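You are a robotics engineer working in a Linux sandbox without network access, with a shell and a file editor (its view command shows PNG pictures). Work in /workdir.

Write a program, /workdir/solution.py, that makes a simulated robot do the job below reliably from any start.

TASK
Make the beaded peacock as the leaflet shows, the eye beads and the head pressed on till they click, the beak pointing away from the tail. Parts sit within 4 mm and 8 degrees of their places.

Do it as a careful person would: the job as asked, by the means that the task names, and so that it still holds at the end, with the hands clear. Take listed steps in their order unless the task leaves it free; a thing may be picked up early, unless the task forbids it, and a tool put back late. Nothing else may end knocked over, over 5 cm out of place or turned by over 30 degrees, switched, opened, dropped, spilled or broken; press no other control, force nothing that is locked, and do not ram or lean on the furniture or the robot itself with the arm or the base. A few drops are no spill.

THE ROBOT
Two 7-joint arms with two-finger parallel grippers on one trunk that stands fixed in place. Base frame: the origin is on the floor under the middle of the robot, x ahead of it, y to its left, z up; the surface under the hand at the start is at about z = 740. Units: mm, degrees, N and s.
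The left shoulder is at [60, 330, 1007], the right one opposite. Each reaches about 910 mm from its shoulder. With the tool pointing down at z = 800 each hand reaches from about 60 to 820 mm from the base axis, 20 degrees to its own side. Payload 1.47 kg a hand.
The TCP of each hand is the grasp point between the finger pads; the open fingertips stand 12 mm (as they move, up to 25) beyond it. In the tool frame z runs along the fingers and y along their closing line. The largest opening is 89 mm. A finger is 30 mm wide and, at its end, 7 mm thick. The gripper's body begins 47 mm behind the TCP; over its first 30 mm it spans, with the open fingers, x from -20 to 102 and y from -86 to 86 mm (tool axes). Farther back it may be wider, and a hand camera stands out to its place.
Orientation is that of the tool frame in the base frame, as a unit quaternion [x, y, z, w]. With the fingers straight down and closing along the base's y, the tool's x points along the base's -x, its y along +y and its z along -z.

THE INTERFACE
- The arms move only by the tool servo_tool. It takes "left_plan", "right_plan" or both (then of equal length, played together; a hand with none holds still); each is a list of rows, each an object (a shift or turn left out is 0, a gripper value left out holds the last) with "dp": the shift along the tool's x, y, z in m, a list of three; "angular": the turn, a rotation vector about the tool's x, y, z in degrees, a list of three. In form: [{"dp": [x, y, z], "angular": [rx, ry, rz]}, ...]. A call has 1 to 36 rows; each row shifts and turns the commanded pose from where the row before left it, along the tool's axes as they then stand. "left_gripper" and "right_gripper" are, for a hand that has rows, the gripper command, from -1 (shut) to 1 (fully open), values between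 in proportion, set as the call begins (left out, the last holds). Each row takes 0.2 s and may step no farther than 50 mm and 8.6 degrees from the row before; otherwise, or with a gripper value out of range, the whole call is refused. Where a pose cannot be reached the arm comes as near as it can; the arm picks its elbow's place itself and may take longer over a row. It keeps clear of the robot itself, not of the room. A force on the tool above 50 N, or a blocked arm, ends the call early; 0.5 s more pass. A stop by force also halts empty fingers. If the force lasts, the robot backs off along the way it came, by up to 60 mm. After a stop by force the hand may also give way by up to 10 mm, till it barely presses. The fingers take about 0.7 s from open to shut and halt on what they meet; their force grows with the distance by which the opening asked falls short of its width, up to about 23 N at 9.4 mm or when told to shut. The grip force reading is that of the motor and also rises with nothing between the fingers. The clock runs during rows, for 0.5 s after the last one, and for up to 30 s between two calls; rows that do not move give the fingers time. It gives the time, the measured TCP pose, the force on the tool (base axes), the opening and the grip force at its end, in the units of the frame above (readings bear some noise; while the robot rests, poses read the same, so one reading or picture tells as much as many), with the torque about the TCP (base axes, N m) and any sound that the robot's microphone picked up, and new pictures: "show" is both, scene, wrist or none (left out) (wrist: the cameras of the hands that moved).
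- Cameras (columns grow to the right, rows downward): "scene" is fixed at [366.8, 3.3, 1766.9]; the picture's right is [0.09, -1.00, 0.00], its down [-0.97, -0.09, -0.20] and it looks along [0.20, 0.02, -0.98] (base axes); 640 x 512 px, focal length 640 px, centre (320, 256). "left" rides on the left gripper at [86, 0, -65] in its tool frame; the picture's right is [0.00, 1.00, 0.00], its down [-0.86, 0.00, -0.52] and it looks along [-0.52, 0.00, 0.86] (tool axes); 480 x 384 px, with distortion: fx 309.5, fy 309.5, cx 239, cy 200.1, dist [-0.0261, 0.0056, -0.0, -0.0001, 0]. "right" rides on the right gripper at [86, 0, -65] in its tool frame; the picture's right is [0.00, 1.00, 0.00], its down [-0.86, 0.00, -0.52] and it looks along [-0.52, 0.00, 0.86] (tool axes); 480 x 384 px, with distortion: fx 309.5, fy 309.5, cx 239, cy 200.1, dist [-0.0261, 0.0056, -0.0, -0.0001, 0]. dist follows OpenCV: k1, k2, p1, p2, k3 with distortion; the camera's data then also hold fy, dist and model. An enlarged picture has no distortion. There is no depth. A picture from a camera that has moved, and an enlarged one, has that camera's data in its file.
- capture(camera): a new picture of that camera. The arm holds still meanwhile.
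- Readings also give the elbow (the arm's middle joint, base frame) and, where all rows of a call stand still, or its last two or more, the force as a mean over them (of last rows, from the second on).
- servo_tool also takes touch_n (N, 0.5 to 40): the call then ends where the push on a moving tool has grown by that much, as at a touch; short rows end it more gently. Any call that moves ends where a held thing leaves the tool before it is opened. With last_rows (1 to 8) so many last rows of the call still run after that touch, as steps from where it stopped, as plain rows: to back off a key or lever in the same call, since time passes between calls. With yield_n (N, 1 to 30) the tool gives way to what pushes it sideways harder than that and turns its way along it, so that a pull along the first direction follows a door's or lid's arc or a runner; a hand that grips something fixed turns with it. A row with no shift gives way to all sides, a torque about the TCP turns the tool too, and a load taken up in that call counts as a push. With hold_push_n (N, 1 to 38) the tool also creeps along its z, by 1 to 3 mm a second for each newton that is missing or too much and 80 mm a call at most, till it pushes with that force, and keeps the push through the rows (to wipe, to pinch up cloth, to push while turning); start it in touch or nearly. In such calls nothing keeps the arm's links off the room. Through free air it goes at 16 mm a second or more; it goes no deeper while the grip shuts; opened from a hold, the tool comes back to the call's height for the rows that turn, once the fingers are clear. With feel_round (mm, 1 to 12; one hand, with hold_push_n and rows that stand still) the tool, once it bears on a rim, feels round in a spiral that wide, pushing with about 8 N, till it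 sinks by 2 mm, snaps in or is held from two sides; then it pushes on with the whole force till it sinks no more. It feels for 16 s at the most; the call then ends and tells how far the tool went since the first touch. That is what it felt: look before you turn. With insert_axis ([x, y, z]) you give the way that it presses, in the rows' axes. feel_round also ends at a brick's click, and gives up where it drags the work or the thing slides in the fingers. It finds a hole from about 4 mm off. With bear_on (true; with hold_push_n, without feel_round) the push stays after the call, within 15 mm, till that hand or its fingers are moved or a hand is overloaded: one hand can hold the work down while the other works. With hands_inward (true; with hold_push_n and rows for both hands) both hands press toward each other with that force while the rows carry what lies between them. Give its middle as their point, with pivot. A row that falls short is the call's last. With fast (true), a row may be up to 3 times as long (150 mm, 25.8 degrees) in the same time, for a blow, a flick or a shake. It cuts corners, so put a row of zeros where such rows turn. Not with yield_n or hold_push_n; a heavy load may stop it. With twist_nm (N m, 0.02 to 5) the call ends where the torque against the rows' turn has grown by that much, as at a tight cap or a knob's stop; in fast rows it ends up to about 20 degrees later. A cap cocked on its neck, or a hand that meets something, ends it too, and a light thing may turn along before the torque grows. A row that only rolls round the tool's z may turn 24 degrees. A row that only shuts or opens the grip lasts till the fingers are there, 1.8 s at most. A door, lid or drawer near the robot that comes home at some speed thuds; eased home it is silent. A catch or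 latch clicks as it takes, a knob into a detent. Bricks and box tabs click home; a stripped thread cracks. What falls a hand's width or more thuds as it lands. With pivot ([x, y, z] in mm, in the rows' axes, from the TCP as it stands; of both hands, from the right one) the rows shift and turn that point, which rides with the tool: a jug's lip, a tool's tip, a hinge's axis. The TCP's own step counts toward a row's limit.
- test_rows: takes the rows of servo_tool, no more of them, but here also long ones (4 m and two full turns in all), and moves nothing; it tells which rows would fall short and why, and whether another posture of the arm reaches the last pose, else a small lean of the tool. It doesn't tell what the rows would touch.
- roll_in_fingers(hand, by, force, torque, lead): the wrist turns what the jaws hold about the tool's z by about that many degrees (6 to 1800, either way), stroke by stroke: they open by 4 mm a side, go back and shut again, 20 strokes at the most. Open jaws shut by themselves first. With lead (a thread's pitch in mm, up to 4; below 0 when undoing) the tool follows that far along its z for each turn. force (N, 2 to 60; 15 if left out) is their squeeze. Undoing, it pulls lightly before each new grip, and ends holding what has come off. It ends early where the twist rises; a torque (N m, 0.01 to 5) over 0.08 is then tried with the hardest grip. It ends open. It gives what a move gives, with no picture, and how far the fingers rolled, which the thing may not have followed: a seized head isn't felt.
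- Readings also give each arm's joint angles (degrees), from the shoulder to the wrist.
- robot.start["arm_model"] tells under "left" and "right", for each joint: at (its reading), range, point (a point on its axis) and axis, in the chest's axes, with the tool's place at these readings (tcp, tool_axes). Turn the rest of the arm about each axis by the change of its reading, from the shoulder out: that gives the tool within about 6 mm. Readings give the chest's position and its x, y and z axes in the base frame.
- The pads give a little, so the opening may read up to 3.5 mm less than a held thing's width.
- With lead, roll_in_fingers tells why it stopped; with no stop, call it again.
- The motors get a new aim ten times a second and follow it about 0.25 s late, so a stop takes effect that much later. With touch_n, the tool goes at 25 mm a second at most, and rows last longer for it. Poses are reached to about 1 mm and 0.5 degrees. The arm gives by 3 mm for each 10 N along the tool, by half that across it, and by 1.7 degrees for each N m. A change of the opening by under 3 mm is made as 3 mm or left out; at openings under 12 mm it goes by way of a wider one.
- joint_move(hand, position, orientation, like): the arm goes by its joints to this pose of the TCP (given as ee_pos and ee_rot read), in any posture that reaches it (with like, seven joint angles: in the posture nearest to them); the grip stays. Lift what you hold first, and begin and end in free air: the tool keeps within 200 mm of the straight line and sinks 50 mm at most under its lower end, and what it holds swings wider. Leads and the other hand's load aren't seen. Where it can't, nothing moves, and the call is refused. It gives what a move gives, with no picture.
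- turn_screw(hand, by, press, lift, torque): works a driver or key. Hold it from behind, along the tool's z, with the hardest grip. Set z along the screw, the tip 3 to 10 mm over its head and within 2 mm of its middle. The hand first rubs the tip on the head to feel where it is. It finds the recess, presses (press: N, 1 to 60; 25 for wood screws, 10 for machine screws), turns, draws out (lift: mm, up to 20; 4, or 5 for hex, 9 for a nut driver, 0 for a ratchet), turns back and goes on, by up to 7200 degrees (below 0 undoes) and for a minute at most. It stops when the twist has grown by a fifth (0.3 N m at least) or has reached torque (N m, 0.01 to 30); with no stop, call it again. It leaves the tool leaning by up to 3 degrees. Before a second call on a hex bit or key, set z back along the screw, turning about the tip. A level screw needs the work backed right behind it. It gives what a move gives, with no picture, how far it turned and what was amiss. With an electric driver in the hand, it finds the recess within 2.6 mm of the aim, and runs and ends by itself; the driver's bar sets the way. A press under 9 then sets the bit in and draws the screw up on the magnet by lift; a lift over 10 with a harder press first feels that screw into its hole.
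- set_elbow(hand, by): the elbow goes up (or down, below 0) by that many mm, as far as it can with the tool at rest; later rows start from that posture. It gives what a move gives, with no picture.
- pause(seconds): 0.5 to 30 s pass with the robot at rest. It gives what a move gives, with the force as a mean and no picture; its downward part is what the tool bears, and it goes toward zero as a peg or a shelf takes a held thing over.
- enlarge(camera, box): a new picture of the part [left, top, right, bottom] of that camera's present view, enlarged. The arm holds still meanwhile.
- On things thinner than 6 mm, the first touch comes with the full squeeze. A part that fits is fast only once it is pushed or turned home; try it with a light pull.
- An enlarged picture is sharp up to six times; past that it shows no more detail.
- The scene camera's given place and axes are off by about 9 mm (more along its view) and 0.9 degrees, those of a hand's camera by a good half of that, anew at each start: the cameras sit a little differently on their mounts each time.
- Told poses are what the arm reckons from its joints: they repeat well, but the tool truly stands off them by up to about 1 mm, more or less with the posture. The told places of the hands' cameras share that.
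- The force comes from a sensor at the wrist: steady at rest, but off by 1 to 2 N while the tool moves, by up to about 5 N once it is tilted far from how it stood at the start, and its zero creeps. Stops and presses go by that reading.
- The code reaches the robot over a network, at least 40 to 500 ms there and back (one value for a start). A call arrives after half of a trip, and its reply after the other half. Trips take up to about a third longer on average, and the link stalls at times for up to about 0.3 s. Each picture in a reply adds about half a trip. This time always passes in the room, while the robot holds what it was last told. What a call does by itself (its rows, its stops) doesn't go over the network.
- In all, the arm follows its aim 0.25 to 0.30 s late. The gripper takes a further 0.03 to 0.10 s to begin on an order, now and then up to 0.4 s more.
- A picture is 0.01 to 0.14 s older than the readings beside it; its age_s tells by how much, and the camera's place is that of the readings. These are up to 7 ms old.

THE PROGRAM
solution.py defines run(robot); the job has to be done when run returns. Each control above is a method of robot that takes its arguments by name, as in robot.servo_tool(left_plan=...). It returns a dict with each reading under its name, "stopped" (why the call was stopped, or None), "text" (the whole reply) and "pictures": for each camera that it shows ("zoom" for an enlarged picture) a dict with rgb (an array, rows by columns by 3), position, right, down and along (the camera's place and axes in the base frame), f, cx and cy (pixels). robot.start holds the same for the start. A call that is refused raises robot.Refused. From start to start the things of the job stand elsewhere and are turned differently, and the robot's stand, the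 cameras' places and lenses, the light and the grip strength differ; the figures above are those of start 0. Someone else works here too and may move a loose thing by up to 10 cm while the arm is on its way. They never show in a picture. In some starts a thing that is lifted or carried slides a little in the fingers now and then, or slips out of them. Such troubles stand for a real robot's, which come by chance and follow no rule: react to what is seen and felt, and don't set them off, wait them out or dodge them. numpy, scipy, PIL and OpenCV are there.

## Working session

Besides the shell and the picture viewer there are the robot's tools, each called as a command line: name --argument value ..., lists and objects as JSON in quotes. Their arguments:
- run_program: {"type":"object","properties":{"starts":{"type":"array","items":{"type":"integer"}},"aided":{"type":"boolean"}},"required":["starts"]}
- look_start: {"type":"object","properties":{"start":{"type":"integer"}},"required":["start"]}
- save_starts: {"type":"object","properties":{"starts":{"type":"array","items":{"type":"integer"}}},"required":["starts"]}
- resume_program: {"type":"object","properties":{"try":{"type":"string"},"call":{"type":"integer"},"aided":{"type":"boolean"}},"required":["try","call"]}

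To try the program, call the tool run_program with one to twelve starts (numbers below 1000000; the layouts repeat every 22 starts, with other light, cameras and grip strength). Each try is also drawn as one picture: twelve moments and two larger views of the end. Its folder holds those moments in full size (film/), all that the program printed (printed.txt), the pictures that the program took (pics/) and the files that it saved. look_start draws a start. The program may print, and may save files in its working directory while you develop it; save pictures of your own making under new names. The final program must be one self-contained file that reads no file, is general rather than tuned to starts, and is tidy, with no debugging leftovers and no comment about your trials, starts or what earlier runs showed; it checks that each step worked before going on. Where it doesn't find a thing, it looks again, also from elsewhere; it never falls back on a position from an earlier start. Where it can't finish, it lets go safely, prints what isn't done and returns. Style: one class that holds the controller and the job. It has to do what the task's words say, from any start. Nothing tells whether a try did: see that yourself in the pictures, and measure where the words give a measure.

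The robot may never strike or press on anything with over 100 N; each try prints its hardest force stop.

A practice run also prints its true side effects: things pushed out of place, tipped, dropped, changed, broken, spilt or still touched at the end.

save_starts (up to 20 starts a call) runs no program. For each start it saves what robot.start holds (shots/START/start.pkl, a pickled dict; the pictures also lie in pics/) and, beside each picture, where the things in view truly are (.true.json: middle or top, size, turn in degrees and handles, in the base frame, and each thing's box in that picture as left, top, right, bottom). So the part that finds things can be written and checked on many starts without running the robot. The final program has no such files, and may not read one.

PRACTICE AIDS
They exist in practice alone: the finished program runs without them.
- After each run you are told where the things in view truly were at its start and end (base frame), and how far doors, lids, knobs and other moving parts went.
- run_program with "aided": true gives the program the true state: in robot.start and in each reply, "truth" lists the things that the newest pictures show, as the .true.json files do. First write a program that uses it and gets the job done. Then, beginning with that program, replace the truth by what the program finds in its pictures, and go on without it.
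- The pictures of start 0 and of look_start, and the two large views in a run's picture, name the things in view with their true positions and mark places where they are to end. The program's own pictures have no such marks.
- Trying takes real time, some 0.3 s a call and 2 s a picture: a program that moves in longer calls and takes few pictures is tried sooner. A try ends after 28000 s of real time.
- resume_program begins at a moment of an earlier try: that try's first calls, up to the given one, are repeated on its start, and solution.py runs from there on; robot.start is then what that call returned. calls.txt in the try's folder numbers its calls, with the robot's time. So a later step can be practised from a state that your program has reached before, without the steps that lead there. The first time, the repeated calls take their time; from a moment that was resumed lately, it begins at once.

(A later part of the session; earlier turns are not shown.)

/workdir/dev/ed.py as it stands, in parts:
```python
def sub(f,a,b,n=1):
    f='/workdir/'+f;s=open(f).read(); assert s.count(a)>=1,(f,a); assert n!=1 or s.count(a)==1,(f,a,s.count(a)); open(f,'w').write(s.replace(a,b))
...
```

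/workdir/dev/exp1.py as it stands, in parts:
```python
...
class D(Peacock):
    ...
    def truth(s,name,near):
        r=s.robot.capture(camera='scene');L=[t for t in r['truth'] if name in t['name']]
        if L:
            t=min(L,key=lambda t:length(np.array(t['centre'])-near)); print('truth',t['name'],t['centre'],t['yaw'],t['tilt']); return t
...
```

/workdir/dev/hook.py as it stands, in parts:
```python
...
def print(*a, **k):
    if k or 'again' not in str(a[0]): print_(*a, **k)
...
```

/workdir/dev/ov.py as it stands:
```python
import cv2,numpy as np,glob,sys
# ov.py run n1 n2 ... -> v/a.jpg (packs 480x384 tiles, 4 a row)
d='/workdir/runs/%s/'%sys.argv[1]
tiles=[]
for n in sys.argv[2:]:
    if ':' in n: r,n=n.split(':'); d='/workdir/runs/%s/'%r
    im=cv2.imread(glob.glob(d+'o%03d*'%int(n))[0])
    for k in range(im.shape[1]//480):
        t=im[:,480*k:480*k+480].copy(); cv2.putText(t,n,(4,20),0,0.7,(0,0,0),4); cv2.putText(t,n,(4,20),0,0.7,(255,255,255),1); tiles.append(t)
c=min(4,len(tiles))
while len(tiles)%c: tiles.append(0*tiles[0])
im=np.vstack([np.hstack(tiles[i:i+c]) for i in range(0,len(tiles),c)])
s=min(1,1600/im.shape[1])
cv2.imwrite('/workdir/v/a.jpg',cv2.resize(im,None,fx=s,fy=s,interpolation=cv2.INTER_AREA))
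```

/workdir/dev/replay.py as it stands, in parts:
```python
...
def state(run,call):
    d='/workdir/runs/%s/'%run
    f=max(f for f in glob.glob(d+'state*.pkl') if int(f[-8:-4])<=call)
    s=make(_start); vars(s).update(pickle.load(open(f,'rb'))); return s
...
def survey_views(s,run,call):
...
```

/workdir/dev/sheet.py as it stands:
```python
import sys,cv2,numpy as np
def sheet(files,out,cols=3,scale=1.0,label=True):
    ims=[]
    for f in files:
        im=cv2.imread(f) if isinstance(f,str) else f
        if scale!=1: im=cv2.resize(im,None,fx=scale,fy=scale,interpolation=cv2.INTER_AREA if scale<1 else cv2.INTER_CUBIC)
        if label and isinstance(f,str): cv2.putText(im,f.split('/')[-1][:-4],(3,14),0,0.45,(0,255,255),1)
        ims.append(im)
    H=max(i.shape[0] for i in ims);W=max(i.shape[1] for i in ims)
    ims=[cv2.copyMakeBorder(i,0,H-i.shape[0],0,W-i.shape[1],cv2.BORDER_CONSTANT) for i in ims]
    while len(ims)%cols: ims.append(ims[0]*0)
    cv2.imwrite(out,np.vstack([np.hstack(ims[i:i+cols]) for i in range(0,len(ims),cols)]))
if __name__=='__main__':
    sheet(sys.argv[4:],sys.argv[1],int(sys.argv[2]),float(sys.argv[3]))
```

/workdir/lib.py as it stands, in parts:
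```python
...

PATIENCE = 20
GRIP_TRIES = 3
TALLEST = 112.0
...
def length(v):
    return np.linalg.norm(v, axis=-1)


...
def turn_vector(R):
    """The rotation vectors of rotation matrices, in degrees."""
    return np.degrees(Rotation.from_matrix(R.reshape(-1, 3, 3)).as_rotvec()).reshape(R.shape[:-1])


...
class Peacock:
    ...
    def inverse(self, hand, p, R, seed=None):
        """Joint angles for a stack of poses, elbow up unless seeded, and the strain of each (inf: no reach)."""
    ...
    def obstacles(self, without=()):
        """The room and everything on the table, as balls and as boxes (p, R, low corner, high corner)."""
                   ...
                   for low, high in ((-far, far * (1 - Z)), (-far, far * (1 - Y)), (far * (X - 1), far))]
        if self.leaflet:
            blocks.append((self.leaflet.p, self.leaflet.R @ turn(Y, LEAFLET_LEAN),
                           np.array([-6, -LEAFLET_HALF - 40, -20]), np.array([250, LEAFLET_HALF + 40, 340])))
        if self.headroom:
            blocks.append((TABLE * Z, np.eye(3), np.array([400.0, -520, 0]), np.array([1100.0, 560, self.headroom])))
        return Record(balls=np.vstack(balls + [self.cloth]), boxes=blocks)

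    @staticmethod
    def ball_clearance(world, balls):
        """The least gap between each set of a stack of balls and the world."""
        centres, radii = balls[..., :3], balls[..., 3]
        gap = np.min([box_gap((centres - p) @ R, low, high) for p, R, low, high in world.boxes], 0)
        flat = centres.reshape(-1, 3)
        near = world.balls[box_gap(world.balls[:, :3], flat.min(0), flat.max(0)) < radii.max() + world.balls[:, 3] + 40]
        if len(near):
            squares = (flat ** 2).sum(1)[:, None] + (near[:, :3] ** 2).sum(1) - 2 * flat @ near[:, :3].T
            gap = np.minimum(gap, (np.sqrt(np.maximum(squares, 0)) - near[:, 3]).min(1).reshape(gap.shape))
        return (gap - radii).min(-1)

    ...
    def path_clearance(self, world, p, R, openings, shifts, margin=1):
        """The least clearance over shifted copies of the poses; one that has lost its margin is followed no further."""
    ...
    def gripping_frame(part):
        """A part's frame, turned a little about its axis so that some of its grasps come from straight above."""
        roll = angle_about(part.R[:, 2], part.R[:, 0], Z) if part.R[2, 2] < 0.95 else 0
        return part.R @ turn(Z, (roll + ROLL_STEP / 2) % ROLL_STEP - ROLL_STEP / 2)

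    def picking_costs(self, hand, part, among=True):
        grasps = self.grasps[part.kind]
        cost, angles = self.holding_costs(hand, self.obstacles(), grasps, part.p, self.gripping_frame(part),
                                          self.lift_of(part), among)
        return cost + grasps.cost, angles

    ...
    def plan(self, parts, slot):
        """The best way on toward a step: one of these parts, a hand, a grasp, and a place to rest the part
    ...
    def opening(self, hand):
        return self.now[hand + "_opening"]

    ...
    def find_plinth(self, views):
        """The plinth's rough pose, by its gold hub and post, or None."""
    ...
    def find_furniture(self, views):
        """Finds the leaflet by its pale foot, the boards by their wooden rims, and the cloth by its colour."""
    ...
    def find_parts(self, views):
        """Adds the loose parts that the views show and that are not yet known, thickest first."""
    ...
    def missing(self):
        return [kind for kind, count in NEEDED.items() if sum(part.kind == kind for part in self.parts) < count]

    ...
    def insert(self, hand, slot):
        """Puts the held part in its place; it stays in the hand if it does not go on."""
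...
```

```bash
cd /workdir && awk '$1>=215' runs/026_start52/log.txt | grep -v -e feathers -e 'survey$' | sed 's/missing \[\] .*navy/.. navy/' | cut -c1-200 | head -40; grep -h -e leans -e ' right [0-9] lean' runs/026_*/log.txt | cut -c1-215 | sed 's/, /,/g'
```

```text
 229   422 sight grip [-1.0, 0.3, 0.5] [0.2, -0.1, -0.0] mouth [0.2, 0.1, 0.0] plinth [0.1, 0.1, 0.0] doubt 0.21 [([3, 81, 101, 79], [27, 106, 125, 115]), ([280, 266, 213, 233], [301, 324, 295, 290])]
 232   426 thread True opening 3.9 [0.8 0.5 25.0] F[0.1 0.2 0.5] | [0.1 -0.3 0.7] F[-0.1 -0.1 0.2]
 236   429 push_home True opening 3.9 [-0.0 -0.4 0.2] F[-0.2 -0.1 0.9] | [-0.0 -0.4 0.2] F[0.4 0.6 2.9] | [0.2 0.1 0.2] F[-1.0 -1.1 2.1] | [0.1 -0.0 0.2] F[-0.6 -0.6 1.3]
 240   432 confirm [-0.3, -0.2, 1.6] tilt 0.6  [32, 111] [74, 146] o015
 240   432 == plan navy 0 right cost 8.1 [582.1, 247.6, 757.4] up 1.00 slant 60 h 0 w 18.5 gc 2.5 None cpu 14
 249   462 check navy moved [-0.3, -0.1, -0.0] agree 0.82 of 67 o016
 252   468 took opening 18.7 of 18.5 grip 28.3
 264   487 sight grip [-0.7, 0.5, -0.5] [-0.7, -1.9, -1.3] mouth [-1.3, 0.5, -0.2] plinth [-0.7, 0.0, -0.0] doubt 0.71 [([29, 42, 46, 41], [57, 45, 51, 45]), ([12, 89, 107, 113], [38, 125, 146, 147]),
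 267   492 thread True opening 18.7 [0.6 0.6 53.0] F[0.0 -0.7 0.3] | [0.2 -0.0 0.3] F[-0.4 -0.1 0.4]
 269   494 push_home True opening 18.7 [0.1 0.0 -0.2] F[0.1 -0.1 2.6] | [0.6 -0.0 -0.1] F[0.3 -0.0 1.6]
 273   497 confirm [0.9, -0.7, 0.5] tilt 0.8  [72, 60] [75, 69] o018
 273   497 == plan navy 4 left cost 1.7 [653.1, 312.6, 766.5] up 1.00 slant 15 h 0 w 18.5 gc 0.4 None cpu 4
 279   511 check navy moved [-0.3, -0.2, 0.6] agree 0.84 of 77 o019
 282   516 took opening 18.7 of 18.5 grip 27.6
 294   536 sight grip [-2.3, 0.3, 0.9] [1.0, 1.0, 0.0] mouth [0.8, -0.8, 0.3] plinth [1.0, -0.1, -0.0] doubt 0.46 [([33, 28, 27, 33], [55, 32, 29, 34]), ([70, 104, 114, 74], [112, 113, 153, 135]), ([1
 297   538 STOPPED servo_tool stopped in row 14 (left hand): the force on the tool changed by as much as was asked; the commanded pose now lies on the row's line, as far along as the tool got
 297   542 thread True opening 18.7 [0.3 0.3 52.9] F[-0.0 0.1 -0.1] | [0.9 -0.1 0.3] F[-0.2 0.1 -0.4]
 299   543 push_home True opening 18.7 [0.5 -0.8 0.1] F[0.2 -0.2 3.4] | [1.2 1.0 0.2] F[0.3 -0.6 -0.5]
 303   546 confirm [0.9, 0.2, -0.2] tilt 0.7  [73, 64] [76, 72] o021
 303   546 == plan navy 2 left cost 2.0 [778.7, 249.8, 757.5] up 1.00 slant 15 h 0 w 18.5 gc 0.7 None cpu 3
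 310   560 check navy moved [-0.1, 0.0, 0.2] agree 0.01 of 71 o022
 310   560 SETBACK navy 2 the navy is no longer there
 334   598 surveyed ([690.0, 0.9, 740.7], 168.7, 'agree 0.87') .. navy', 837, 256, 749), ('teal', 571, 191, 757), ('teal', 688, 151, 766), ('head', 625, -266, 758)]
 334   598 == no plan navy 2
 334   598 comb plan navy [836.9, 255.7, 749.4] ('left', 'cost -4.6', 'draw', [19.8, 19.8, 0.0], 'off', [-9.1, 8.9, 27.0], 'lean 30', 'open 40') cpu 4
 341   626 check navy moved [-0.7, -0.2, 0.6] agree 0.88 of 75 o023
 345   635 SETBACK navy 2 the navy had to be drawn into the open
 369   670 surveyed ([690.1, 1.0, 740.7], 168.7, 'agree 0.86') .. navy', 855, 256, 749), ('teal', 688, 151, 766), ('teal', 571, 190, 757), ('head', 625, -266, 757)]
 369   670 == no plan navy 2
 369   670 comb plan navy [854.7, 256.0, 749.5] ('left', 'cost -3.4', 'draw', [19.8, 19.8, -0.0], 'off', [-17.9, 18.0, 25.1], 'lean 55', 'open 34') cpu 2
 375   694 check navy moved [-2.3, -0.1, 0.9] agree 0.90 of 80 o024
 379   704 SETBACK navy 2 the navy had to be drawn into the open
 402   736 surveyed ([690.2, 1.0, 740.7], 168.8, 'agree 0.87') .. navy', 866, 254, 749), ('teal', 687, 151, 766), ('head', 625, -266, 758), ('teal', 571, 191, 757)]
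 402   736 == no plan navy 2
 402   736 comb plan navy [865.8, 253.8, 749.5] None cpu 1
 402   736 SETBACK navy 2 no navy can be brought to its place
 424   781 surveyed ([690.0, 0.8, 740.6], 168.8, 'agree 0.87') .. navy', 865, 254, 749), ('head', 625, -266, 757), ('teal', 688, 151, 766), ('teal', 571, 190, 757)]
 424   781 == no plan navy 2
 424   781 comb plan navy [865.5, 254.1, 749.2] None cpu 1
 424   781 SETBACK navy 2 no navy can be brought to its place
 660  1110 leans [-0.2,0.9,2.1,2.9,2.0] in-plane [-3.0,-3.0,-0.7,2.6,2.6] agree [0.82,0.76,0.56,0.58,0.52,0.69] [629.6,-70.4,739.8] 3.0 4 o050
 669  1127 right 2 lean 2.1 seen 0.0 agree 0.47/143 r y0.1 w44.4 g0 | r y-0.2 w44.4 g0 | r y-0.1 w27.2 g0 | r y-0.1 w44.4 g0 | r y-0.0 w44.4 g0 o051
 677  1139 right 3 lean 2.9 seen 1.0 agree 0.70/70 r y0.5 w44.4 g0 | r y1.4 w44.4 g0 | r y1.4 w27.2 g0 | r y1.4 w44.4 g0 | r y1.5 w44.4 g0 o052
 686  1153 right 4 lean 2.0 seen 0.4 agree 0.66/106 r y0.9 w44.4 g0 | r y1.1 w44.4 g0 | r y1.0 w27.2 g0 | r y0.9 w44.4 g0 | r y0.9 w44.4 g0 o053
 701  1181 leans [-0.0,0.9,-1.1,1.8,1.1] in-plane [-3.3,-2.8,-1.3,2.7,2.6] agree [0.83,0.72,0.58,0.57,0.5,0.66] [629.7,-70.3,739.7] 3.1 4 o054
 710  1198 right 2 lean -1.1 seen 0.1 agree 0.49/146 r y0.3 w44.4 g0 | r y0.4 w44.4 g0 | r y0.4 w27.2 g0 | r y0.4 w44.4 g0 | r y-0.0 w44.4 g0 o055
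 718  1210 right 3 lean 1.8 seen 0.8 agree 0.70/70 r y0.5 w44.4 g0 | r y0.4 w44.4 g0 | r y0.5 w27.2 g0 | r y0.5 w44.4 g0 | r y0.5 w44.4 g0 o056
 727  1224 right 4 lean 1.1 seen 0.4 agree 0.58/105 r y1.3 w44.4 g0 | r y0.3 w44.4 g0 | r y0.1 w27.2 g0 | r y0.1 w44.4 g0 | r y-0.1 w44.4 g0 o057
 742  1252 leans [0.3,1.0,1.8,0.9,0.5] in-plane [-2.9,-2.7,-1.1,3.1,3.0] agree [0.84,0.73,0.58,0.56,0.52,0.67] [629.5,-70.4,739.6] 3.0 4 o058
 751  1269 right 1 lean 1.0 seen -0.4 agree 0.64/110 r y-0.1 w44.4 g0 | r y0.4 w44.4 g0 | r y0.0 w27.2 g0 | r y0.0 w44.4 g0 | r y-0.0 w44.4 g0 o059
 759  1282 right 2 lean 1.8 seen 0.4 agree 0.50/144 r y-0.2 w44.4 g0 | r y1.0 w44.4 g0 | r y0.7 w27.2 g0 | r y0.7 w44.4 g0 | r y1.0 w44.4 g0 o060
 773  1307 leans [0.7,0.4,-0.0,0.9,0.4] in-plane [-2.8,-2.4,-1.0,2.8,2.7] agree [0.83,0.74,0.6,0.57,0.48,0.68] [629.4,-70.2,739.5] 3.1 4 o061
 884  1506 leans [3.2,0.7,-1.5,2.1,0.4] in-plane [-3.1,-2.9,-1.4,3.1,2.8] agree [0.77,0.73,0.54,0.58,0.55,0.69] [629.0,-70.2,739.8] 3.2 4 o070
 894  1525 right 0 lean 3.2 seen 0.1 agree 0.89/61 r y0.6 w44.0 g0 | r y-0.3 w44.0 g0 | r y-0.3 w28.1 g0 | r y-0.3 w44.0 g0 | r y0.1 w44.0 g0 o071
 904  1541 right 3 lean 2.1 seen 0.8 agree 0.64/70 r y0.9 w44.0 g0 | r y0.7 w44.0 g0 | r y0.6 w28.1 g0 | r y0.6 w44.0 g0 | r y0.9 w44.0 g0 o072
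 918  1567 leans [0.6,0.7,-1.6,1.8,0.5] in-plane [-3.3,-2.9,-1.6,3.2,3.2] agree [0.79,0.75,0.6,0.62,0.5,0.66] [629.3,-70.0,739.7] 3.1 4 o073
 927  1584 right 3 lean 1.8 seen 0.4 agree 0.67/70 r y0.2 w44.0 g0 | r y1.6 w44.0 g0 | r y1.3 w28.1 g0 | r y1.3 w44.0 g0 | r y1.3 w44.0 g0 o074
 941  1610 leans [0.7,0.7,-1.6,1.8,0.7] in-plane [-3.0,-2.5,-1.6,3.1,3.0] agree [0.8,0.73,0.6,0.6,0.48,0.69] [629.0,-70.2,739.5] 3.1 4 o075
 950  1626 right 3 lean 1.8 seen 0.5 agree 0.67/70 r y0.2 w44.0 g0 | r y0.7 w44.0 g0 | r y0.6 w28.1 g0 | r y0.6 w44.0 g0 | r y0.4 w44.0 g0 o076
 964  1653 leans [0.6,0.6,-1.6,1.6,0.5] in-plane [-3.1,-2.8,-1.5,3.0,2.7] agree [0.78,0.72,0.61,0.59,0.51,0.69] [629.4,-70.0,739.4] 3.0 4 o077
 606  1094 leans [-0.4,-1.3,-2.1,0.7,-0.7] in-plane [-3.5,-2.6,-0.3,2.5,3.0] agree [0.74,0.6,0.54,0.49,0.55,0.72] [610.7,-7.3,740.2] 170.0 4 o047
 614  1109 right 1 lean -1.3 seen 0.9 agree 0.55/77 r y1.0 w44.4 g0 | r y0.8 w44.4 g0 | r y0.9 w27.6 g0 | r y0.9 w44.4 g0 | r y1.2 w44.4 g0 o048
 625  1130 right 2 lean -2.1 seen 0.5 agree 0.48/144 l y1.3 w44.4 g0 | l y0.3 w44.4 g0 | l y-0.0 w27.6 g0 | l y-0.0 w44.4 g0 | l y0.1 w44.4 g0 o049
 639  1153 leans [-0.3,0.1,-2.0,0.6,-0.6] in-plane [-3.8,-3.7,-2.2,2.9,3.3] agree [0.74,0.61,0.53,0.49,0.52,0.65] [610.4,-7.6,739.9] 170.0 4 o050
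 650  1176 right 2 lean -2.0 seen 0.3 agree 0.42/141 l y-0.1 w44.4 g0 | l y0.8 w44.4 g0 | l y0.8 w27.6 g0 | l y0.8 w44.4 g0 | l y0.7 w44.4 g0 o051
 664  1200 leans [-0.2,0.1,1.3,0.5,-0.6] in-plane [-3.2,-2.4,-2.2,2.6,3.2] agree [0.73,0.63,0.59,0.53,0.49,0.65] [610.5,-7.7,739.7] 170.1 4 o052
 675  1221 right 2 lean 1.3 seen -0.2 agree 0.44/142 l y-0.2 w44.4 g0 | l y-0.1 w44.4 g0 | l y-0.1 w27.6 g0 | l y-0.1 w44.4 g0 | l y-0.1 w44.4 g0 o053
 689  1244 leans [-0.2,0.2,-0.6,0.6,-0.5] in-plane [-3.5,-2.5,-2.3,2.5,3.1] agree [0.72,0.65,0.54,0.5,0.48,0.67] [610.4,-6.9,739.6] 170.1 4 o054
1185  2342 leans [-0.5,0.1,-1.4,0.4,-1.0] in-plane [-3.2,-2.5,-2.2,2.7,3.4] agree [0.66,0.64,0.52,0.48,0.52,0.67] [611.0,-7.1,739.8] 170.1 4 o074
 609  1006 leans [-1.6,-1.9,-1.9,-1.9,-1.9] in-plane [-3.0,-2.9,0.1,2.6,2.9] agree [0.84,0.7,0.65,0.59,0.51,0.72] [537.6,-73.5,739.6] -115.9 4 o047
 619  1023 right 0 lean -1.6 seen -0.2 agree 0.70/70 r y0.2 w44.8 g0 | r y-0.5 w44.8 g0 | r y-0.5 w27.6 g0 | r y-0.5 w44.8 g0 | r y-0.4 w44.8 g0 o048
 628  1035 right 1 lean -1.9 seen 0.1 agree 0.43/94 r y-0.4 w44.8 g0 | r y0.8 w44.8 g0 | r y0.7 w27.6 g0 | r y0.7 w44.8 g0 | r y1.4 w44.8 g0 o049
 636  1047 right 2 lean -1.9 seen -0.6 agree 0.52/146 r y-0.4 w44.8 g0 | r y-1.0 w44.8 g0 | r y-1.0 w27.6 g0 | r y-1.0 w44.8 g0 | r y-1.5 w44.8 g0 o050
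 644  1058 right 3 lean -1.9 seen -0.3 agree 0.65/113 r y-0.9 w44.8 g0 | r y-0.2 w44.8 g0 | r y-0.3 w27.6 g0 | r y-0.3 w44.8 g0 | r y-0.0 w44.8 g0 o051
 653  1070 right 4 lean -1.9 seen -0.4 agree 0.87/62 r y-0.7 w44.8 g0 | r y-0.6 w44.8 g0 | r y-0.5 w27.6 g0 | r y-0.5 w44.8 g0 | r y-1.0 w44.8 g0 o052
 665  1091 leans [-1.3,0.5,-1.9,-0.6,-1.2] in-plane [-3.0,-2.9,-1.1,2.6,2.8] agree [0.84,0.7,0.6,0.59,0.43,0.74] [537.2,-73.5,739.4] -115.9 4 o053
 675  1107 right 0 lean -1.3 seen 0.1 agree 0.76/70 r y0.2 w44.8 g0 | r y0.3 w44.8 g0 | r y0.3 w27.6 g0 | r y0.3 w44.8 g0 | r y0.0 w44.8 g0 o054
 684  1120 right 2 lean -1.9 seen -0.5 agree 0.50/145 r y-0.9 w44.8 g0 | r y-0.7 w44.8 g0 | r y-0.6 w27.6 g0 | r y-0.6 w44.8 g0 | r y-1.1 w44.8 g0 o055
 693  1134 right 4 lean -1.2 seen -0.0 agree 0.85/61 r y-0.7 w44.8 g0 | r y-0.0 w44.8 g0 | r y-0.6 w27.6 g0 | r y-0.6 w44.8 g0 | r y-0.8 w44.8 g0 o056
 705  1154 leans [-1.0,0.3,-2.0,-0.8,-1.3] in-plane [-3.0,-2.9,-1.1,2.6,2.6] agree [0.84,0.68,0.57,0.56,0.45,0.75] [537.3,-73.9,739.3] -116.0 4 o057
 715  1170 right 0 lean -1.0 seen -0.3 agree 0.71/70 r y0.2 w44.8 g0 | r y-0.7 w44.8 g0 | r y-0.7 w27.6 g0 | r y-0.7 w44.8 g0 | r y-0.1 w44.8 g0 o058
 724  1184 right 2 lean -2.0 seen -0.2 agree 0.53/146 r y0.0 w44.8 g0 | r y-0.2 w44.8 g0 | r y-0.2 w27.6 g0 | r y-0.2 w44.8 g0 | r y-0.4 w44.8 g0 o059
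 733  1196 right 4 lean -1.3 seen -0.2 agree 0.89/61 r y-0.0 w44.8 g0 | r y-0.2 w44.8 g0 | r y-0.0 w27.6 g0 | r y-0.0 w44.8 g0 | r y-0.2 w44.8 g0 o060
 745  1216 leans [-1.0,0.4,-0.1,-0.8,-0.6] in-plane [-2.9,-2.7,-1.0,2.7,2.6] agree [0.84,0.69,0.56,0.56,0.46,0.73] [537.1,-73.7,739.1] -116.0 4 o061
 860  1444 leans [-1.9,-0.9,-2.4,-2.7,-1.5] in-plane [-2.8,-2.8,-1.8,2.5,2.7] agree [0.79,0.72,0.61,0.6,0.53,0.71] [537.2,-73.7,739.4] -116.0 4 o071
 870  1460 right 0 lean -1.9 seen 0.0 agree 0.64/70 r y-0.4 w44.4 g0 | r y0.5 w44.4 g0 | r y0.6 w27.2 g0 | r y0.6 w44.4 g0 | r y0.8 w44.4 g0 o072
 879  1472 right 2 lean -2.4 seen -0.6 agree 0.52/145 r y0.0 w44.4 g0 | r y-0.2 w44.4 g0 | r y-0.7 w27.2 g0 | r y-0.7 w44.4 g0 | r y-0.9 w44.4 g0 o073
 887  1484 right 3 lean -2.7 seen 0.0 agree 0.61/117 r y-0.4 w44.4 g0 | r y-0.3 w44.4 g0 | r y-0.3 w27.2 g0 | r y-0.3 w44.4 g0 | r y-0.3 w44.4 g0 o074
 898  1503 leans [-0.0,-0.9,-0.7,-1.2,-1.7] in-plane [-2.9,-2.9,-1.8,2.3,2.6] agree [0.78,0.72,0.56,0.58,0.53,0.73] [537.3,-73.7,739.2] -115.9 4 o075
 908  1520 right 4 lean -1.7 seen -0.3 agree 0.82/61 r y-0.1 w44.4 g0 | r y-0.2 w44.4 g0 | r y-0.3 w27.2 g0 | r y-0.3 w44.4 g0 | r y-0.4 w44.4 g0 o076
 920  1538 leans [-0.1,-1.0,-0.8,-1.2,-0.6] in-plane [-3.0,-2.9,-1.8,2.3,2.5] agree [0.78,0.72,0.57,0.54,0.55,0.72] [537.2,-73.9,739.0] -116.0 4 o077
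 614  1240 leans [3.0,2.9,-1.7,-2.0,-2.7] in-plane [-4.1,-3.3,-0.3,3.2,2.8] agree [0.81,0.69,0.49,0.52,0.54,0.75] [699.3,-30.8,740.5] -9.4 4 o051
 625  1263 right 0 lean 3.0 seen -1.1 agree 0.83/65 l y-0.7 w44.1 g0 | l y-0.6 w44.1 g0 | l y-1.6 w27.3 g0 | l y-1.6 w44.1 g0 | l y-1.2 w44.4 g0 o052
 634  1279 right 1 lean 2.9 seen -0.6 agree 0.60/120 l y-0.5 w44.1 g0 | l y-0.5 w44.4 g0 | l y-0.6 w27.3 g0 | l y-0.6 w44.1 g0 | l y-0.4 w44.4 g0 o053
 642  1294 right 2 lean -1.7 seen 0.1 agree 0.38/119 l y0.0 w44.4 g0 | l y-0.2 w44.4 g0 | l y-0.2 w27.3 g0 | l y-0.2 w44.4 g0 | l y0.2 w44.4 g0 o054
 650  1308 right 3 lean -2.0 seen 0.1 agree 0.59/70 l y-0.1 w44.4 g0 | l y0.3 w44.4 g0 | l y0.1 w27.3 g0 | l y0.1 w44.4 g0 | l y0.4 w44.4 g0 o055
 659  1325 right 4 lean -2.7 seen -0.2 agree 0.59/139 l y0.1 w44.4 g0 | l y-0.7 w44.4 g0 | l y-0.5 w27.3 g0 | l y-0.6 w44.4 g0 | l y-0.4 w44.4 g0 o056
 669  1344 leans [-0.7,0.3,0.3,-0.3,-1.6] in-plane [-3.3,-2.8,2.7,3.5,3.3] agree [0.79,0.72,0.53,0.54,0.54,0.7] [699.1,-30.8,740.4] -9.4 4 o057
 680  1369 right 4 lean -1.6 seen -0.2 agree 0.57/138 l y0.6 w44.4 g0 | l y-0.5 w44.4 g0 | l y-0.4 w27.3 g0 | l y-0.4 w44.4 g0 | l y-0.1 w44.4 g0 o058
 690  1387 leans [-0.7,0.2,0.4,-0.2,-1.4] in-plane [-3.1,-2.6,2.9,3.9,3.6] agree [0.79,0.7,0.52,0.57,0.55,0.71] [699.0,-31.0,740.3] -9.3 4 o059
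 701  1412 right 4 lean -1.4 seen -0.1 agree 0.52/137 l y-0.3 w44.4 g0 | l y0.9 w44.4 g0 | l y0.1 w27.3 g0 | l y0.1 w44.4 g0 | l y0.3 w44.4 g0 o060
 711  1433 leans [-0.6,0.4,0.3,-0.2,-1.2] in-plane [-3.2,-2.7,2.7,3.8,3.6] agree [0.8,0.73,0.56,0.57,0.58,0.72] [699.2,-30.9,740.2] -9.3 4 o061
 844  1714 leans [-0.9,0.5,0.3,-1.8,-2.0] in-plane [-3.2,-3.0,2.5,3.2,3.0] agree [0.76,0.72,0.54,0.56,0.51,0.71] [698.9,-30.6,740.4] -9.3 4 o072
 854  1739 right 3 lean -1.8 seen 0.1 agree 0.71/70 l y-1.1 w44.1 g0 | l y0.2 w44.1 g0 | l y0.1 w28.1 g0 | l y0.1 w44.1 g0 | l y0.3 w44.1 g0 o073
 863  1755 right 4 lean -2.0 seen -0.3 agree 0.53/139 l y-0.2 w44.1 g0 | l y-0.1 w44.1 g0 | l y-0.1 w28.1 g0 | l y-0.1 w44.1 g0 | l y0.4 w44.1 g0 o074
 873  1774 leans [-0.9,0.8,0.2,-0.8,-1.3] in-plane [-3.3,-3.2,2.2,3.1,3.1] agree [0.77,0.69,0.55,0.55,0.56,0.7] [699.7,-30.8,740.4] -9.4 4 o075
 592  1116 leans [-1.4,0.8,-0.9,0.3,-0.7] in-plane [-3.4,-3.0,-2.7,2.7,3.4] agree [0.85,0.73,0.63,0.53,0.55,0.64] [521.3,24.8,740.5] 119.3 4 o046
 603  1139 right 0 lean -1.4 seen 1.1 agree 0.65/81 l y0.9 w43.7 g0 | l y1.3 w43.7 g0 | l y1.4 w27.7 g0 | l y1.4 w43.7 g0 | l y0.9 w43.7 g0 o047
 617  1163 leans [-0.3,0.9,-1.6,0.4,-0.7] in-plane [-3.5,-3.2,-2.8,2.7,3.3] agree [0.86,0.73,0.57,0.53,0.56,0.69] [521.4,24.9,740.0] 119.4 4 o048
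 626  1182 right 2 lean -1.6 seen 0.5 agree 0.46/138 l y1.0 w43.7 g0 | l y1.0 w43.7 g0 | l y0.5 w27.7 g0 | l y0.5 w43.7 g0 | l y1.0 w43.7 g0 o049
 640  1206 leans [-0.5,0.9,0.9,0.3,-0.8] in-plane [-3.4,-3.1,-3.0,2.8,3.4] agree [0.85,0.75,0.62,0.54,0.53,0.65] [521.3,25.2,739.7] 119.4 4 o050
 740  1423 leans [-2.9,0.8,0.1,0.3,-0.8] in-plane [-3.7,-3.6,-3.4,2.8,2.9] agree [0.79,0.72,0.59,0.57,0.57,0.7] [520.6,24.9,739.8] 119.3 4 o059
 751  1445 right 0 lean -2.9 seen 0.3 agree 0.56/85 l y0.2 w43.7 g0 | l y0.2 w43.7 g0 | l y0.1 w27.7 g0 | l y0.1 w43.7 g0 | l y-0.3 w43.7 g0 o060
 765  1468 leans [-0.8,0.8,-0.1,-0.3,-1.2] in-plane [-3.4,-3.3,-3.2,2.4,3.3] agree [0.8,0.76,0.58,0.59,0.56,0.65] [521.8,25.0,739.4] 119.4 4 o061
 669  1287 leans [-2.0,-1.3,1.3,-1.7,-2.5] in-plane [-3.7,-3.3,0.9,1.9,2.9] agree [0.76,0.61,0.53,0.54,0.52,0.71] [657.0,-16.8,740.5] 170.1 4 o049
 678  1304 right 0 lean -2.0 seen 0.1 agree 0.52/120 r y0.2 w44.9 g0 | r y-0.2 w44.9 g0 | r y-0.1 w27.6 g0 | r y-0.1 w44.9 g0 | r y0.1 w44.9 g0 o050
 687  1318 right 1 lean -1.3 seen 0.3 agree 0.47/70 r y-0.1 w44.9 g0 | r y1.0 w44.9 g0 | r y0.9 w27.6 g0 | r y0.9 w44.9 g0 | r y0.5 w44.9 g0 o051
 695  1332 right 2 lean 1.3 seen 0.5 agree 0.43/146 r y0.4 w44.9 g0 | r y0.6 w44.9 g0 | r y0.6 w27.6 g0 | r y0.5 w43.7 g0 | r y0.7 w43.7 g0 o052
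 706  1355 right 3 lean -1.7 seen 0.4 agree 0.62/115 l y0.9 w44.4 g0 | l y0.6 w44.4 g0 | l y0.6 w27.6 g0 | l y0.6 w44.4 g0 | l y0.8 w44.4 g0 o053
 715  1370 right 4 lean -2.5 seen 0.3 agree 0.87/63 l y-0.3 w44.4 g0 | l y0.9 w44.4 g0 | l y0.8 w27.6 g0 | l y0.8 w44.4 g0 | l y0.9 w44.4 g0 o054
 729  1394 leans [-0.5,0.4,-1.1,0.0,0.1] in-plane [-3.4,-2.9,1.2,2.2,3.1] agree [0.77,0.59,0.52,0.53,0.52,0.75] [657.0,-16.5,740.4] 170.1 4 o055
 737  1409 right 2 lean -1.1 seen 0.9 agree 0.46/144 r y0.6 w43.7 g0 | r y0.3 w43.7 g0 | r y0.6 w27.6 g0 | r y0.6 w43.7 g0 | r y1.2 w43.7 g0 o056
 750  1436 leans [-0.8,0.3,1.5,-0.1,0.2] in-plane [-3.5,-3.2,1.0,2.2,3.1] agree [0.77,0.57,0.52,0.52,0.54,0.72] [657.2,-16.4,740.5] 170.1 4 o057
 758  1451 right 2 lean 1.5 seen 1.2 agree 0.39/146 r y0.6 w43.7 g0 | r y1.6 w43.7 g0 | r y1.5 w27.6 g0 | r y1.5 w43.7 g0 | r y1.8 w43.7 g0 o058
 771  1477 leans [-0.7,0.3,1.5,-0.1,0.1] in-plane [-3.8,-3.3,1.0,2.0,3.0] agree [0.76,0.59,0.53,0.53,0.54,0.74] [657.4,-16.3,740.4] 170.1 4 o059
 897  1703 leans [-2.4,0.4,1.9,-1.8,-1.7] in-plane [-4.0,-3.4,1.3,2.1,2.9] agree [0.7,0.54,0.52,0.55,0.42,0.71] [657.5,-16.5,740.8] 170.0 4 o066
 906  1719 right 0 lean -2.4 seen 0.6 agree 0.53/121 r y0.7 w43.9 g0 | r y0.8 w43.9 g0 | r y0.8 w28.1 g0 | r y0.8 w43.9 g0 | r y0.8 w43.9 g0 o067
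 915  1734 right 2 lean 1.9 seen 0.4 agree 0.40/146 r y1.1 w43.9 g0 | r y0.1 w43.9 g0 | r y0.0 w28.1 g0 | r y0.0 w43.9 g0 | r y0.1 w43.9 g0 o068
 926  1757 right 3 lean -1.8 seen 0.8 agree 0.60/114 l y0.4 w44.4 g0 | l y1.4 w44.4 g0 | l y1.3 w27.6 g0 | l y1.3 w44.4 g0 | l y1.1 w44.4 g0 o069
 935  1772 right 4 lean -1.7 seen 0.5 agree 0.83/63 l y0.2 w44.4 g0 | l y0.3 w44.4 g0 | l y0.2 w27.6 g0 | l y0.2 w44.4 g0 | l y0.4 w44.4 g0 o070
 949  1796 leans [-0.5,0.6,-1.4,0.1,-1.2] in-plane [-3.6,-3.3,1.4,2.1,3.2] agree [0.7,0.55,0.48,0.52,0.51,0.71] [657.3,-16.7,740.8] 170.0 4 o071
```

```bash
cd /workdir && cat > dev/truth.py <<'E'
"""usage: truth.py RUN  (reads /tmp/truth.txt: lines 'start | plinth x y; x y z ; ...' of eye beads)"""
import sys,re,numpy as np
for line in open('/tmp/truth.txt'):
    st,rest=line.split('|'); st=st.strip()
    log=open(f'/workdir/runs/{sys.argv[1]}_start{st}/log.txt').read()
    m=re.findall(r"leans (\[.*?\]) in-plane (\[.*?\]) agree .*?\] (\[.*?\]) (\S+)",log)[-1]
    pts=[np.array(p.split(),float) for p in rest.split(';')]
    p=np.r_[np.clip(eval(m[2])[:2],pts[0]-.5,pts[0]+.5),740]; yaw=np.radians(float(m[3]))
    R=np.array([[np.cos(yaw),-np.sin(yaw),0],[np.sin(yaw),np.cos(yaw),0],[0,0,1]]); out=[]
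    for e in pts[1:]:
        l=(e-p)@R-[0,26,37]; a=np.degrees(np.arctan2(l[0],l[2])); k=np.round(a/22)*22; r=np.hypot(l[0],l[2]); i=int(k/22)+2
        out.append('%d: in %.1f (%.1f) out %.1f (%.1f) =%.1f'%(i,np.radians(a-k)*r,eval(m[1])[i],l[1],eval(m[0])[i],np.hypot(np.radians(a-k)*r,l[1])))
    print(st,' | '.join(sorted(out)))
E
cat > /tmp/truth.txt <<'E'
50 | 630 -71; 578 -47 894; 678 -41 894; 718 -40 866; 538 -49 866; 627 -47 904
51 | 611 -7; 609 -32 904; 518 -16 866; 557 -25 894; 655 -42 894
54 | 537 -74; 581 -40 894; 520 -166 866; 560 -83 904; 537 -130 894
56 | 699 -31; 615 8 866; 753 -14 894; 706 -6 904; 792 -21 866; 654 3 894
63 | 521 24; 455 90 866; 474 55 894; 543 -67 866; 523 -33 894
75 | 657 -17; 742 -58 866; 565 -26 866; 604 -34 894; 702 -52 894
E
python3 dev/truth.py 026; grep -h ' end cpu' runs/026_*/log.txt | cut -c1-60
cat > /tmp/t.py <<'E'
import sys; sys.path.insert(0,'/workdir/dev')
from replay import *
import resource,time,tracemalloc
def mb(): return resource.getrusage(0).ru_maxrss//1024
s=state('026_start60',44); print('before',mb())
t=time.time(); p=s.plan([p for p in s.parts if p.kind=='quill'],0); print(p.hand,p.cost,time.time()-t,'MB',mb())
E
python3 /tmp/t.py; cat dev/data.py | head -30
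```

```text
50 0: in -3.1 (-3.1) out 0.3 (0.6) =3.1 | 1: in -2.7 (-2.8) out 0.2 (0.6) =2.7 | 2: in -1.3 (-1.5) out -2.4 (-1.6) =2.7 | 3: in 2.5 (3.0) out 0.9 (1.6) =2.7 | 4: in 2.9 (2.7) out -0.2 (0.5) =2.9
51 1: in -1.9 (-2.5) out 0.8 (0.1) =2.1 | 2: in -2.3 (-2.2) out -1.1 (-1.4) =2.6 | 3: in 2.6 (2.7) out 0.9 (0.4) =2.8 | 4: in 3.0 (3.4) out -1.2 (-1.0) =3.2
54 1: in -2.2 (-2.9) out -1.5 (-1.0) =2.7 | 2: in -1.8 (-1.8) out -1.5 (-0.8) =2.4 | 3: in 3.0 (2.3) out -1.6 (-1.2) =3.4 | 4: in 3.1 (2.5) out -1.1 (-0.6) =3.3
56 0: in -2.7 (-3.3) out -1.5 (-0.9) =3.1 | 1: in -2.9 (-3.2) out -0.1 (0.8) =2.9 | 2: in 2.4 (2.2) out -0.5 (0.2) =2.4 | 3: in 2.6 (3.1) out -0.7 (-0.8) =2.7 | 4: in 2.7 (3.1) out -1.2 (-1.3) =2.9
63 0: in -3.1 (-3.4) out 0.2 (-0.8) =3.1 | 1: in -3.3 (-3.3) out 0.9 (0.8) =3.4 | 3: in 2.4 (2.4) out 0.4 (-0.3) =2.5 | 4: in 2.7 (3.3) out -0.2 (-1.2) =2.7
75 0: in -3.3 (-3.6) out -0.0 (-0.5) =3.3 | 1: in -2.7 (-3.3) out 1.0 (0.6) =2.9 | 3: in 2.1 (2.1) out 0.3 (0.1) =2.1 | 4: in 2.4 (3.2) out -0.8 (-1.2) =2.5
 966  1659 end cpu 288 MB 1222 []
1187  2347 end cpu 485 MB 1189 []
 782  1522 end cpu 461 MB 1224 [('navy', 2), ('teal', 1), ('
 921  1542 end cpu 306 MB 1169 []
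 874  1778 end cpu 302 MB 1188 []
 766  1471 end cpu 244 MB 1203 []
 951  1801 end cpu 309 MB 1205 []
before 98
left 0.7528173801379118 5.243088960647583 MB 1228
import sys,pickle,glob,time;sys.path[:0]=['/workdir','/workdir/dev']
from lib import *
import lib
from sheet import sheet
np.set_printoptions(precision=1,suppress=True,linewidth=200)
cv2.setNumThreads(1)
KIND={'navy':'navy','teal':'teal','eye bead board':None,'quill board':None,'eye bead':'eye','body':'body','head':'head','quill':'quill','plinth':'plinth'}
def kind_of(n): return next((v for k,v in KIND.items() if k in n),None)
class R_:
    class Refused(Exception): pass
_G={}
def make(start):
    r=R_();r.start=start
    if _G:
        g=lib.grasp_table;lib.grasp_table=_G.get;s=Peacock(r);lib.grasp_table=g
    else: s=Peacock(r);_G.update(s.grasps)
    return s
def load(f):
    d=pickle.load(open(f,'rb'));s=make(d['start'])
    views=[s.develop(v['hand'],v,v['hands']) for v in d['views']]
    T={}
    for L in d['truth']:
        for t in L or []: T[(t['name'],tuple(np.round(np.array(t['centre'])/12)))]=t
    return s,views,list(T.values())
def draw(s,v,things,k=1,box=None):
    im=np.clip(v.image*130,0,255).astype(np.uint8)[...,::-1];im=cv2.resize(im,None,fx=k,fy=k,interpolation=cv2.INTER_CUBIC)
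    w=s.obstacles(things);w.balls=np.vstack([w.balls[w.balls[:,3]>1]]+[placed(FILLING[t.kind],t.p,t.R) for t in things if t.kind in FILLING]);w.boxes=[b for b in w.boxes if b[3][2]<50]+v.blocks
    for t in things:
        P,ways,off,noise,st=s.edges_of(v,t,w,1.2)
        for a,o,n,q in zip(project(v,P)[0],off,noise,st):
```

```bash
cd /workdir && sed -n 135,279p src/a_base.py
```

```text
    x = unit(x - z * (x * z).sum(-1, keepdims=True))
    return np.stack(np.broadcast_arrays(x, np.cross(z, x), z), -1)


def apply(R, v):
    return (R @ np.asarray(v, float)[..., None])[..., 0]


def ring(centre, axis, radius, count=32):
    t = np.linspace(0, 2 * np.pi, count, endpoint=False)
    return np.asarray(centre, float) + radius * np.c_[np.cos(t), np.sin(t)] @ frame(axis)[:, :2].T


def lathe(profile, count=32):
    return np.vstack([ring(h * Z, Z, r, count) for h, r in profile])


def ball(centre, radius, count=24):
    t = np.linspace(0, np.pi, count // 2 + 1)
    return centre + lathe(zip(radius * np.cos(t), radius * np.sin(t)), count)


def string(start, end, radius, step=4.0):
    """A row of balls (x, y, z, radius) from start to end."""
    points = np.linspace(start, end, int(length(np.subtract(end, start)) / step) + 2)
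    return np.c_[points, np.full(len(points), radius)]


def filling(kind):
    """Balls that fill a part, in its own frame."""
    if kind in FEATHERS:
        return np.vstack([filling(name) + [0, 0, ALONG[name], 0] for name in kind.split()])
    if kind == "quill":
        return np.vstack([string(-48 * Z, 48 * Z, 2, 3), string(-20 * Z, -4 * Z, 6, 3)])
    heights, radii = np.array(PROFILES[kind][0], float).T
    fine = np.linspace(heights[0], heights[-1], 80)
    at = np.arange(heights[0] + 3, heights[-1] - 2, 3.0)
    inner = np.hypot(at[:, None] - fine, np.interp(fine, heights, radii)).min(1)
    ends = np.minimum(at - heights[0], heights[-1] - at) + 1.5
    balls = [np.c_[np.outer(at, Z), np.minimum(inner, ends)]]
    if kind == "head":
        balls += [np.r_[HEAD_BALL], string(HEAD_BEAK[0], HEAD_BEAK[2], 2.2, 3)]
        balls += [string(HEAD_BALL[0], tip, 2) for tip in HEAD_CREST]
    return np.vstack(balls)


FILLING = {kind: filling(kind) for kind in [*PROFILES, *FEATHERS]}
FILLING["plinth body"] = FILLING["body"] + np.r_[POST + SEATS["body"][0] * Z, 0]
PLINTH_BALLS = np.vstack(
    [np.r_[HUB + turn(Y, float(a)) @ Z * radius + y * Y, 5.2] for radius, step in ((35, 8), (26, 16), (16, 26))
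     for a in range(-104, 105, step) for y in (-4.2, 4.2)]
    + [string(POST + 25 * Z, POST + (POST_TOP - 2) * Z, 2, 3), np.r_[POST + 27 * Z, 8]])


def placed(balls, p, R):
    return np.concatenate([p[..., None, :] + balls[:, :3] @ np.swapaxes(R, -1, -2),
                           np.broadcast_to(balls[:, 3:], p.shape[:-1] + (len(balls), 1))], -1)


def fingertip(opening):
    """How far the fingertips stand beyond the TCP."""
    return 25.5 - 13 * (opening / 89) ** 3


def hand_boxes(opening):
    """The gripper as boxes in the tool frame, mirrored in y; indexed by box, low or high, and axis."""
    t, w = fingertip(opening), opening / 2
    boxes = [
        [(-15.5, w, t - 40), (15.5, w + 7, t)],
        [(-9, w + 6, t - 46), (9, w + 13.5, t - 9)],
        [(-15, w + 2, -47), (15, w + 21, t - 39)],
        [(-8, w + 15, -60), (8, w + 37, t - 51)],
        [(-9, 40, -92), (9, 55 + 0.78 * w, -34 - 0.54 * w)],
        [(-29, -54, -85), (29, 54, -44)],
        [(-40, -52, -185), (40, 52, -85)],
        [(-59, -20, -123), (-30, 20, -79)],
        [(70, -16, -102), (113, 16, -61)],
        [(30, -9, -128), (80, 9, -88)],
    ]
    return np.float32(boxes)


def box_gap(points, low, high):
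    """The signed distance of points from a box."""
    x, y, z = (np.maximum(low[i] - points[..., i], points[..., i] - high[i]) for i in range(3))
    outside = np.sqrt(np.maximum(x, 0) ** 2 + np.maximum(y, 0) ** 2 + np.maximum(z, 0) ** 2)
    return outside + np.minimum(np.maximum(np.maximum(x, y), z), 0)


def corners(low, high):
    return np.array([[x, y, z] for x in (low[0], high[0]) for y in (low[1], high[1]) for z in (low[2], high[2])])


def hand_gap(points, opening):
    """The signed distance of points, given in the tool frame, from the gripper."""
    mirrored = np.concatenate([points[..., :1], abs(points[..., 1:2]), points[..., 2:]], -1)
    return np.min([box_gap(mirrored, low, high) for low, high in hand_boxes(opening)], 0)


def pieces_of(kind):
    """The convex pieces of a part, as clouds of surface points."""
    pieces = [lathe(profile, 16 if kind == "quill" else 32) for profile in PROFILES[kind]]
    if kind == "head":
        root, radius, tip = HEAD_BEAK
        along = np.subtract(tip, root)
        pieces += [ball(*HEAD_BALL), np.vstack([ring(root, along, radius, 12), ring(tip, along, 0.4, 12)])]
        pieces += [ball(centre, 2.0, 12) for centre in HEAD_CREST]
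    return pieces


def resting_height(kind, R):
    """The height of a part's middle when it rests on the table, turned by R."""
    return TABLE - (np.vstack(pieces_of(kind)) @ R[2]).min()


def skin_of(kind):
    """Points all over a part."""
    clouds = pieces_of(kind)
    for profile in PROFILES[kind]:
        heights = np.linspace(profile[0][0], profile[-1][0], 50)
        clouds.append(lathe(zip(heights, np.interp(heights, *np.transpose(profile))), 24))
    return np.vstack(clouds)


def grasp_table(kind):
    """All ways to hold a part: the tool's pose (p, R) in the part's frame, the width and a cost.

    Grasps of one family differ only by a turn about the axis of a round part."""
    skin, rolls, rows = skin_of(kind), np.arange(0, 360, ROLL_STEP), []
    for height in GRIP_HEIGHTS[kind]:
        for rank, aside, spare, price in GRIP_STYLES:
            depth = GRIP_DEPTHS[kind][rank]
            for slant in range(-120, 121, 15):
                for group in (rolls[:, None] if kind == "head" else [rolls]):
                    R = turn(Z, group) @ turn(Y, 180.0 + slant)
                    x, y, z = ((skin - height * Z) @ R[0] + aside * X).T
                    pad = (abs(x) < 15.5) & (z < depth) & (z > depth - 40)
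                    width = np.ptp(y[pad])
                    behind = (abs(x) < 16) & (z <= depth - 40)
                    if (abs(y[pad].max() + y[pad].min()) > 1 or (kind == "quill" and height > 0 and width > 5)
                            or (abs(y[behind]) > width / 2 + 2).any() or (z < depth - 66).any()):
                        continue
                    p = height * Z - R @ (aside, 0, fingertip(width) - depth)
                    cost = price + 0.6 * (abs(slant) > 100) + 0.2 * (abs(slant) < 10) + 1.5 * (height < -10)
                    values = len(rows), height, width, max(round(width + spare), 13), cost
```

```bash
cd /workdir && python3 - <<'E'
import sys,re; sys.path.insert(0,'dev')
from ed import *
sub('src/c_arm.py','''    @staticmethod
    def ball_clearance(world, balls):
        """The least gap between each set of a stack of balls and the world."""
''','''    def ball_clearance(self, world, balls):
        """The least gap between each set of a stack of balls and the world."""
        if len(balls) > BATCH:
            return np.concatenate([self.ball_clearance(world, balls[batch]) for batch in batches(balls)])
''')
sub('src/c_arm.py','''    @staticmethod
    def clearance(world, p, R, opening):
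        """The least gap between the gripper and the world, at a stack of poses."""
''','''    def clearance(self, world, p, R, opening):
        """The least gap between the gripper and the world, at a stack of poses."""
        if len(p) > BATCH:
            return np.concatenate([self.clearance(world, p[batch], R[batch], opening) for batch in batches(p)])
''')
sub('src/a_base.py','''def ring(''','''def batches(stack):
    """Slices that cut a long stack into pieces that take little memory to work on."""
    return [slice(first, first + BATCH) for first in range(0, len(stack), BATCH)]


def ring(''')
sub('src/a_base.py','''PATIENCE = 20
''','''BATCH = 150
PATIENCE = 20
''')
E
OUT=lib.py ./build.sh; python3 /tmp/t.py; cat > /tmp/t2.py <<'E'
import sys; sys.path.insert(0,'/workdir/dev')
from replay import *
import resource,time,tracemalloc
def mb(): return resource.getrusage(0).ru_maxrss//1024
s=state('026_start60',44); print('before',mb())
for kind,slot in (('quill',0),('body',None),('head',None)):
    t=time.time(); p=s.plan([p for p in s.parts if p.kind==kind],slot); print(kind,p.hand,p.cost,time.time()-t,'MB',mb())
views=survey_views(s,'026_start60',44); print(len(views),'MB',mb())
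t=time.time(); s.find_plinth(views); print('plinth',time.time()-t,mb())
s.parts=[]
t=time.time(); s.find_furniture(views); print('furn',time.time()-t,mb())
t=time.time(); s.find_parts(views); print('parts',time.time()-t,mb(),s.missing())
E
python3 /tmp/t2.py
```

```text
before 98
left 0.7528173801379118 3.7063140869140625 MB 143
before 98
quill left 0.7528173801379118 4.778323173522949 MB 143
body right 1.2464423366941122 1.9753968715667725 MB 143
head right 12.809588155566107 16.877233505249023 MB 144
8 MB 148
plinth 0.5452215671539307 172
furn 1.9711718559265137 181
parts 9.12567925453186 181 ['eye']
```

```bash
cd /workdir && python3 dev/ov.py 026_start52 22 23 24 && cat > /tmp/t.py <<'E'
import sys; sys.path.insert(0,'/workdir/dev')
from replay import *
s=state('026_start52',334); s.bad_poses=[]
part=[p for p in s.parts if p.kind=='navy' and p.state=='loose'][0]
print(part.p,part.R[:,2],'leaflet',s.leaflet.p,turn_vector(s.leaflet.R),'boards',[b.p for b in s.boards],'corner',s.corner)
g=s.grasps['navy']; F=s.gripping_frame(part)
at,axes=part.p+g.p@F.T,F@g.R
m=axes[:,2,2]<0.1
gap=s.path_clearance(s.obstacles(),at[m],axes[m],g.opening[m],np.linspace(0*Z,50*Z,4))
print(m.sum(),(gap>1).sum())
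ok=np.flatnonzero(m)[gap>1]
q,st=s.inverse('left',at[ok],axes[ok]); print('ik',np.isfinite(st).sum())
print('wrist dist',np.sort(length(at[ok]-247*axes[ok][:,:,2]-s.arms['left'].points[0]))[:10])
c,_=s.picking_costs('left',part); print(np.isfinite(c).sum(),c.min())
for low in (38,32,28,24):
    s.arms['left'].low[3]=low
    c,a=s.picking_costs('left',part); i=c.argmin(); print(low,np.isfinite(c).sum(),c.min(),axes[i][:,2],a[i])
    p=s.plan([part],2); print('  plan',p and (p.cost,p.rest is not None))
E
python3 /tmp/t.py
```

```text
[836.9 255.7 749.4] [ 1.   0.1 -0. ] leaflet [860.   0. 740.] [0. 0. 4.] boards [array([678.3, 230.9, 740. ]), array([ 680.1, -259.5,  740. ])] corner [1089.2 -699.3  740. ]
2320 0
ik 0
wrist dist []
0 inf
38 0 inf [0.5 0.1 0.8] [0. 0. 0. 0. 0. 0. 0.]
  plan None
32 0 inf [0.5 0.1 0.8] [0. 0. 0. 0. 0. 0. 0.]
  plan None
28 0 inf [0.5 0.1 0.8] [0. 0. 0. 0. 0. 0. 0.]
  plan None
24 0 inf [0.5 0.1 0.8] [0. 0. 0. 0. 0. 0. 0.]
  plan None
```

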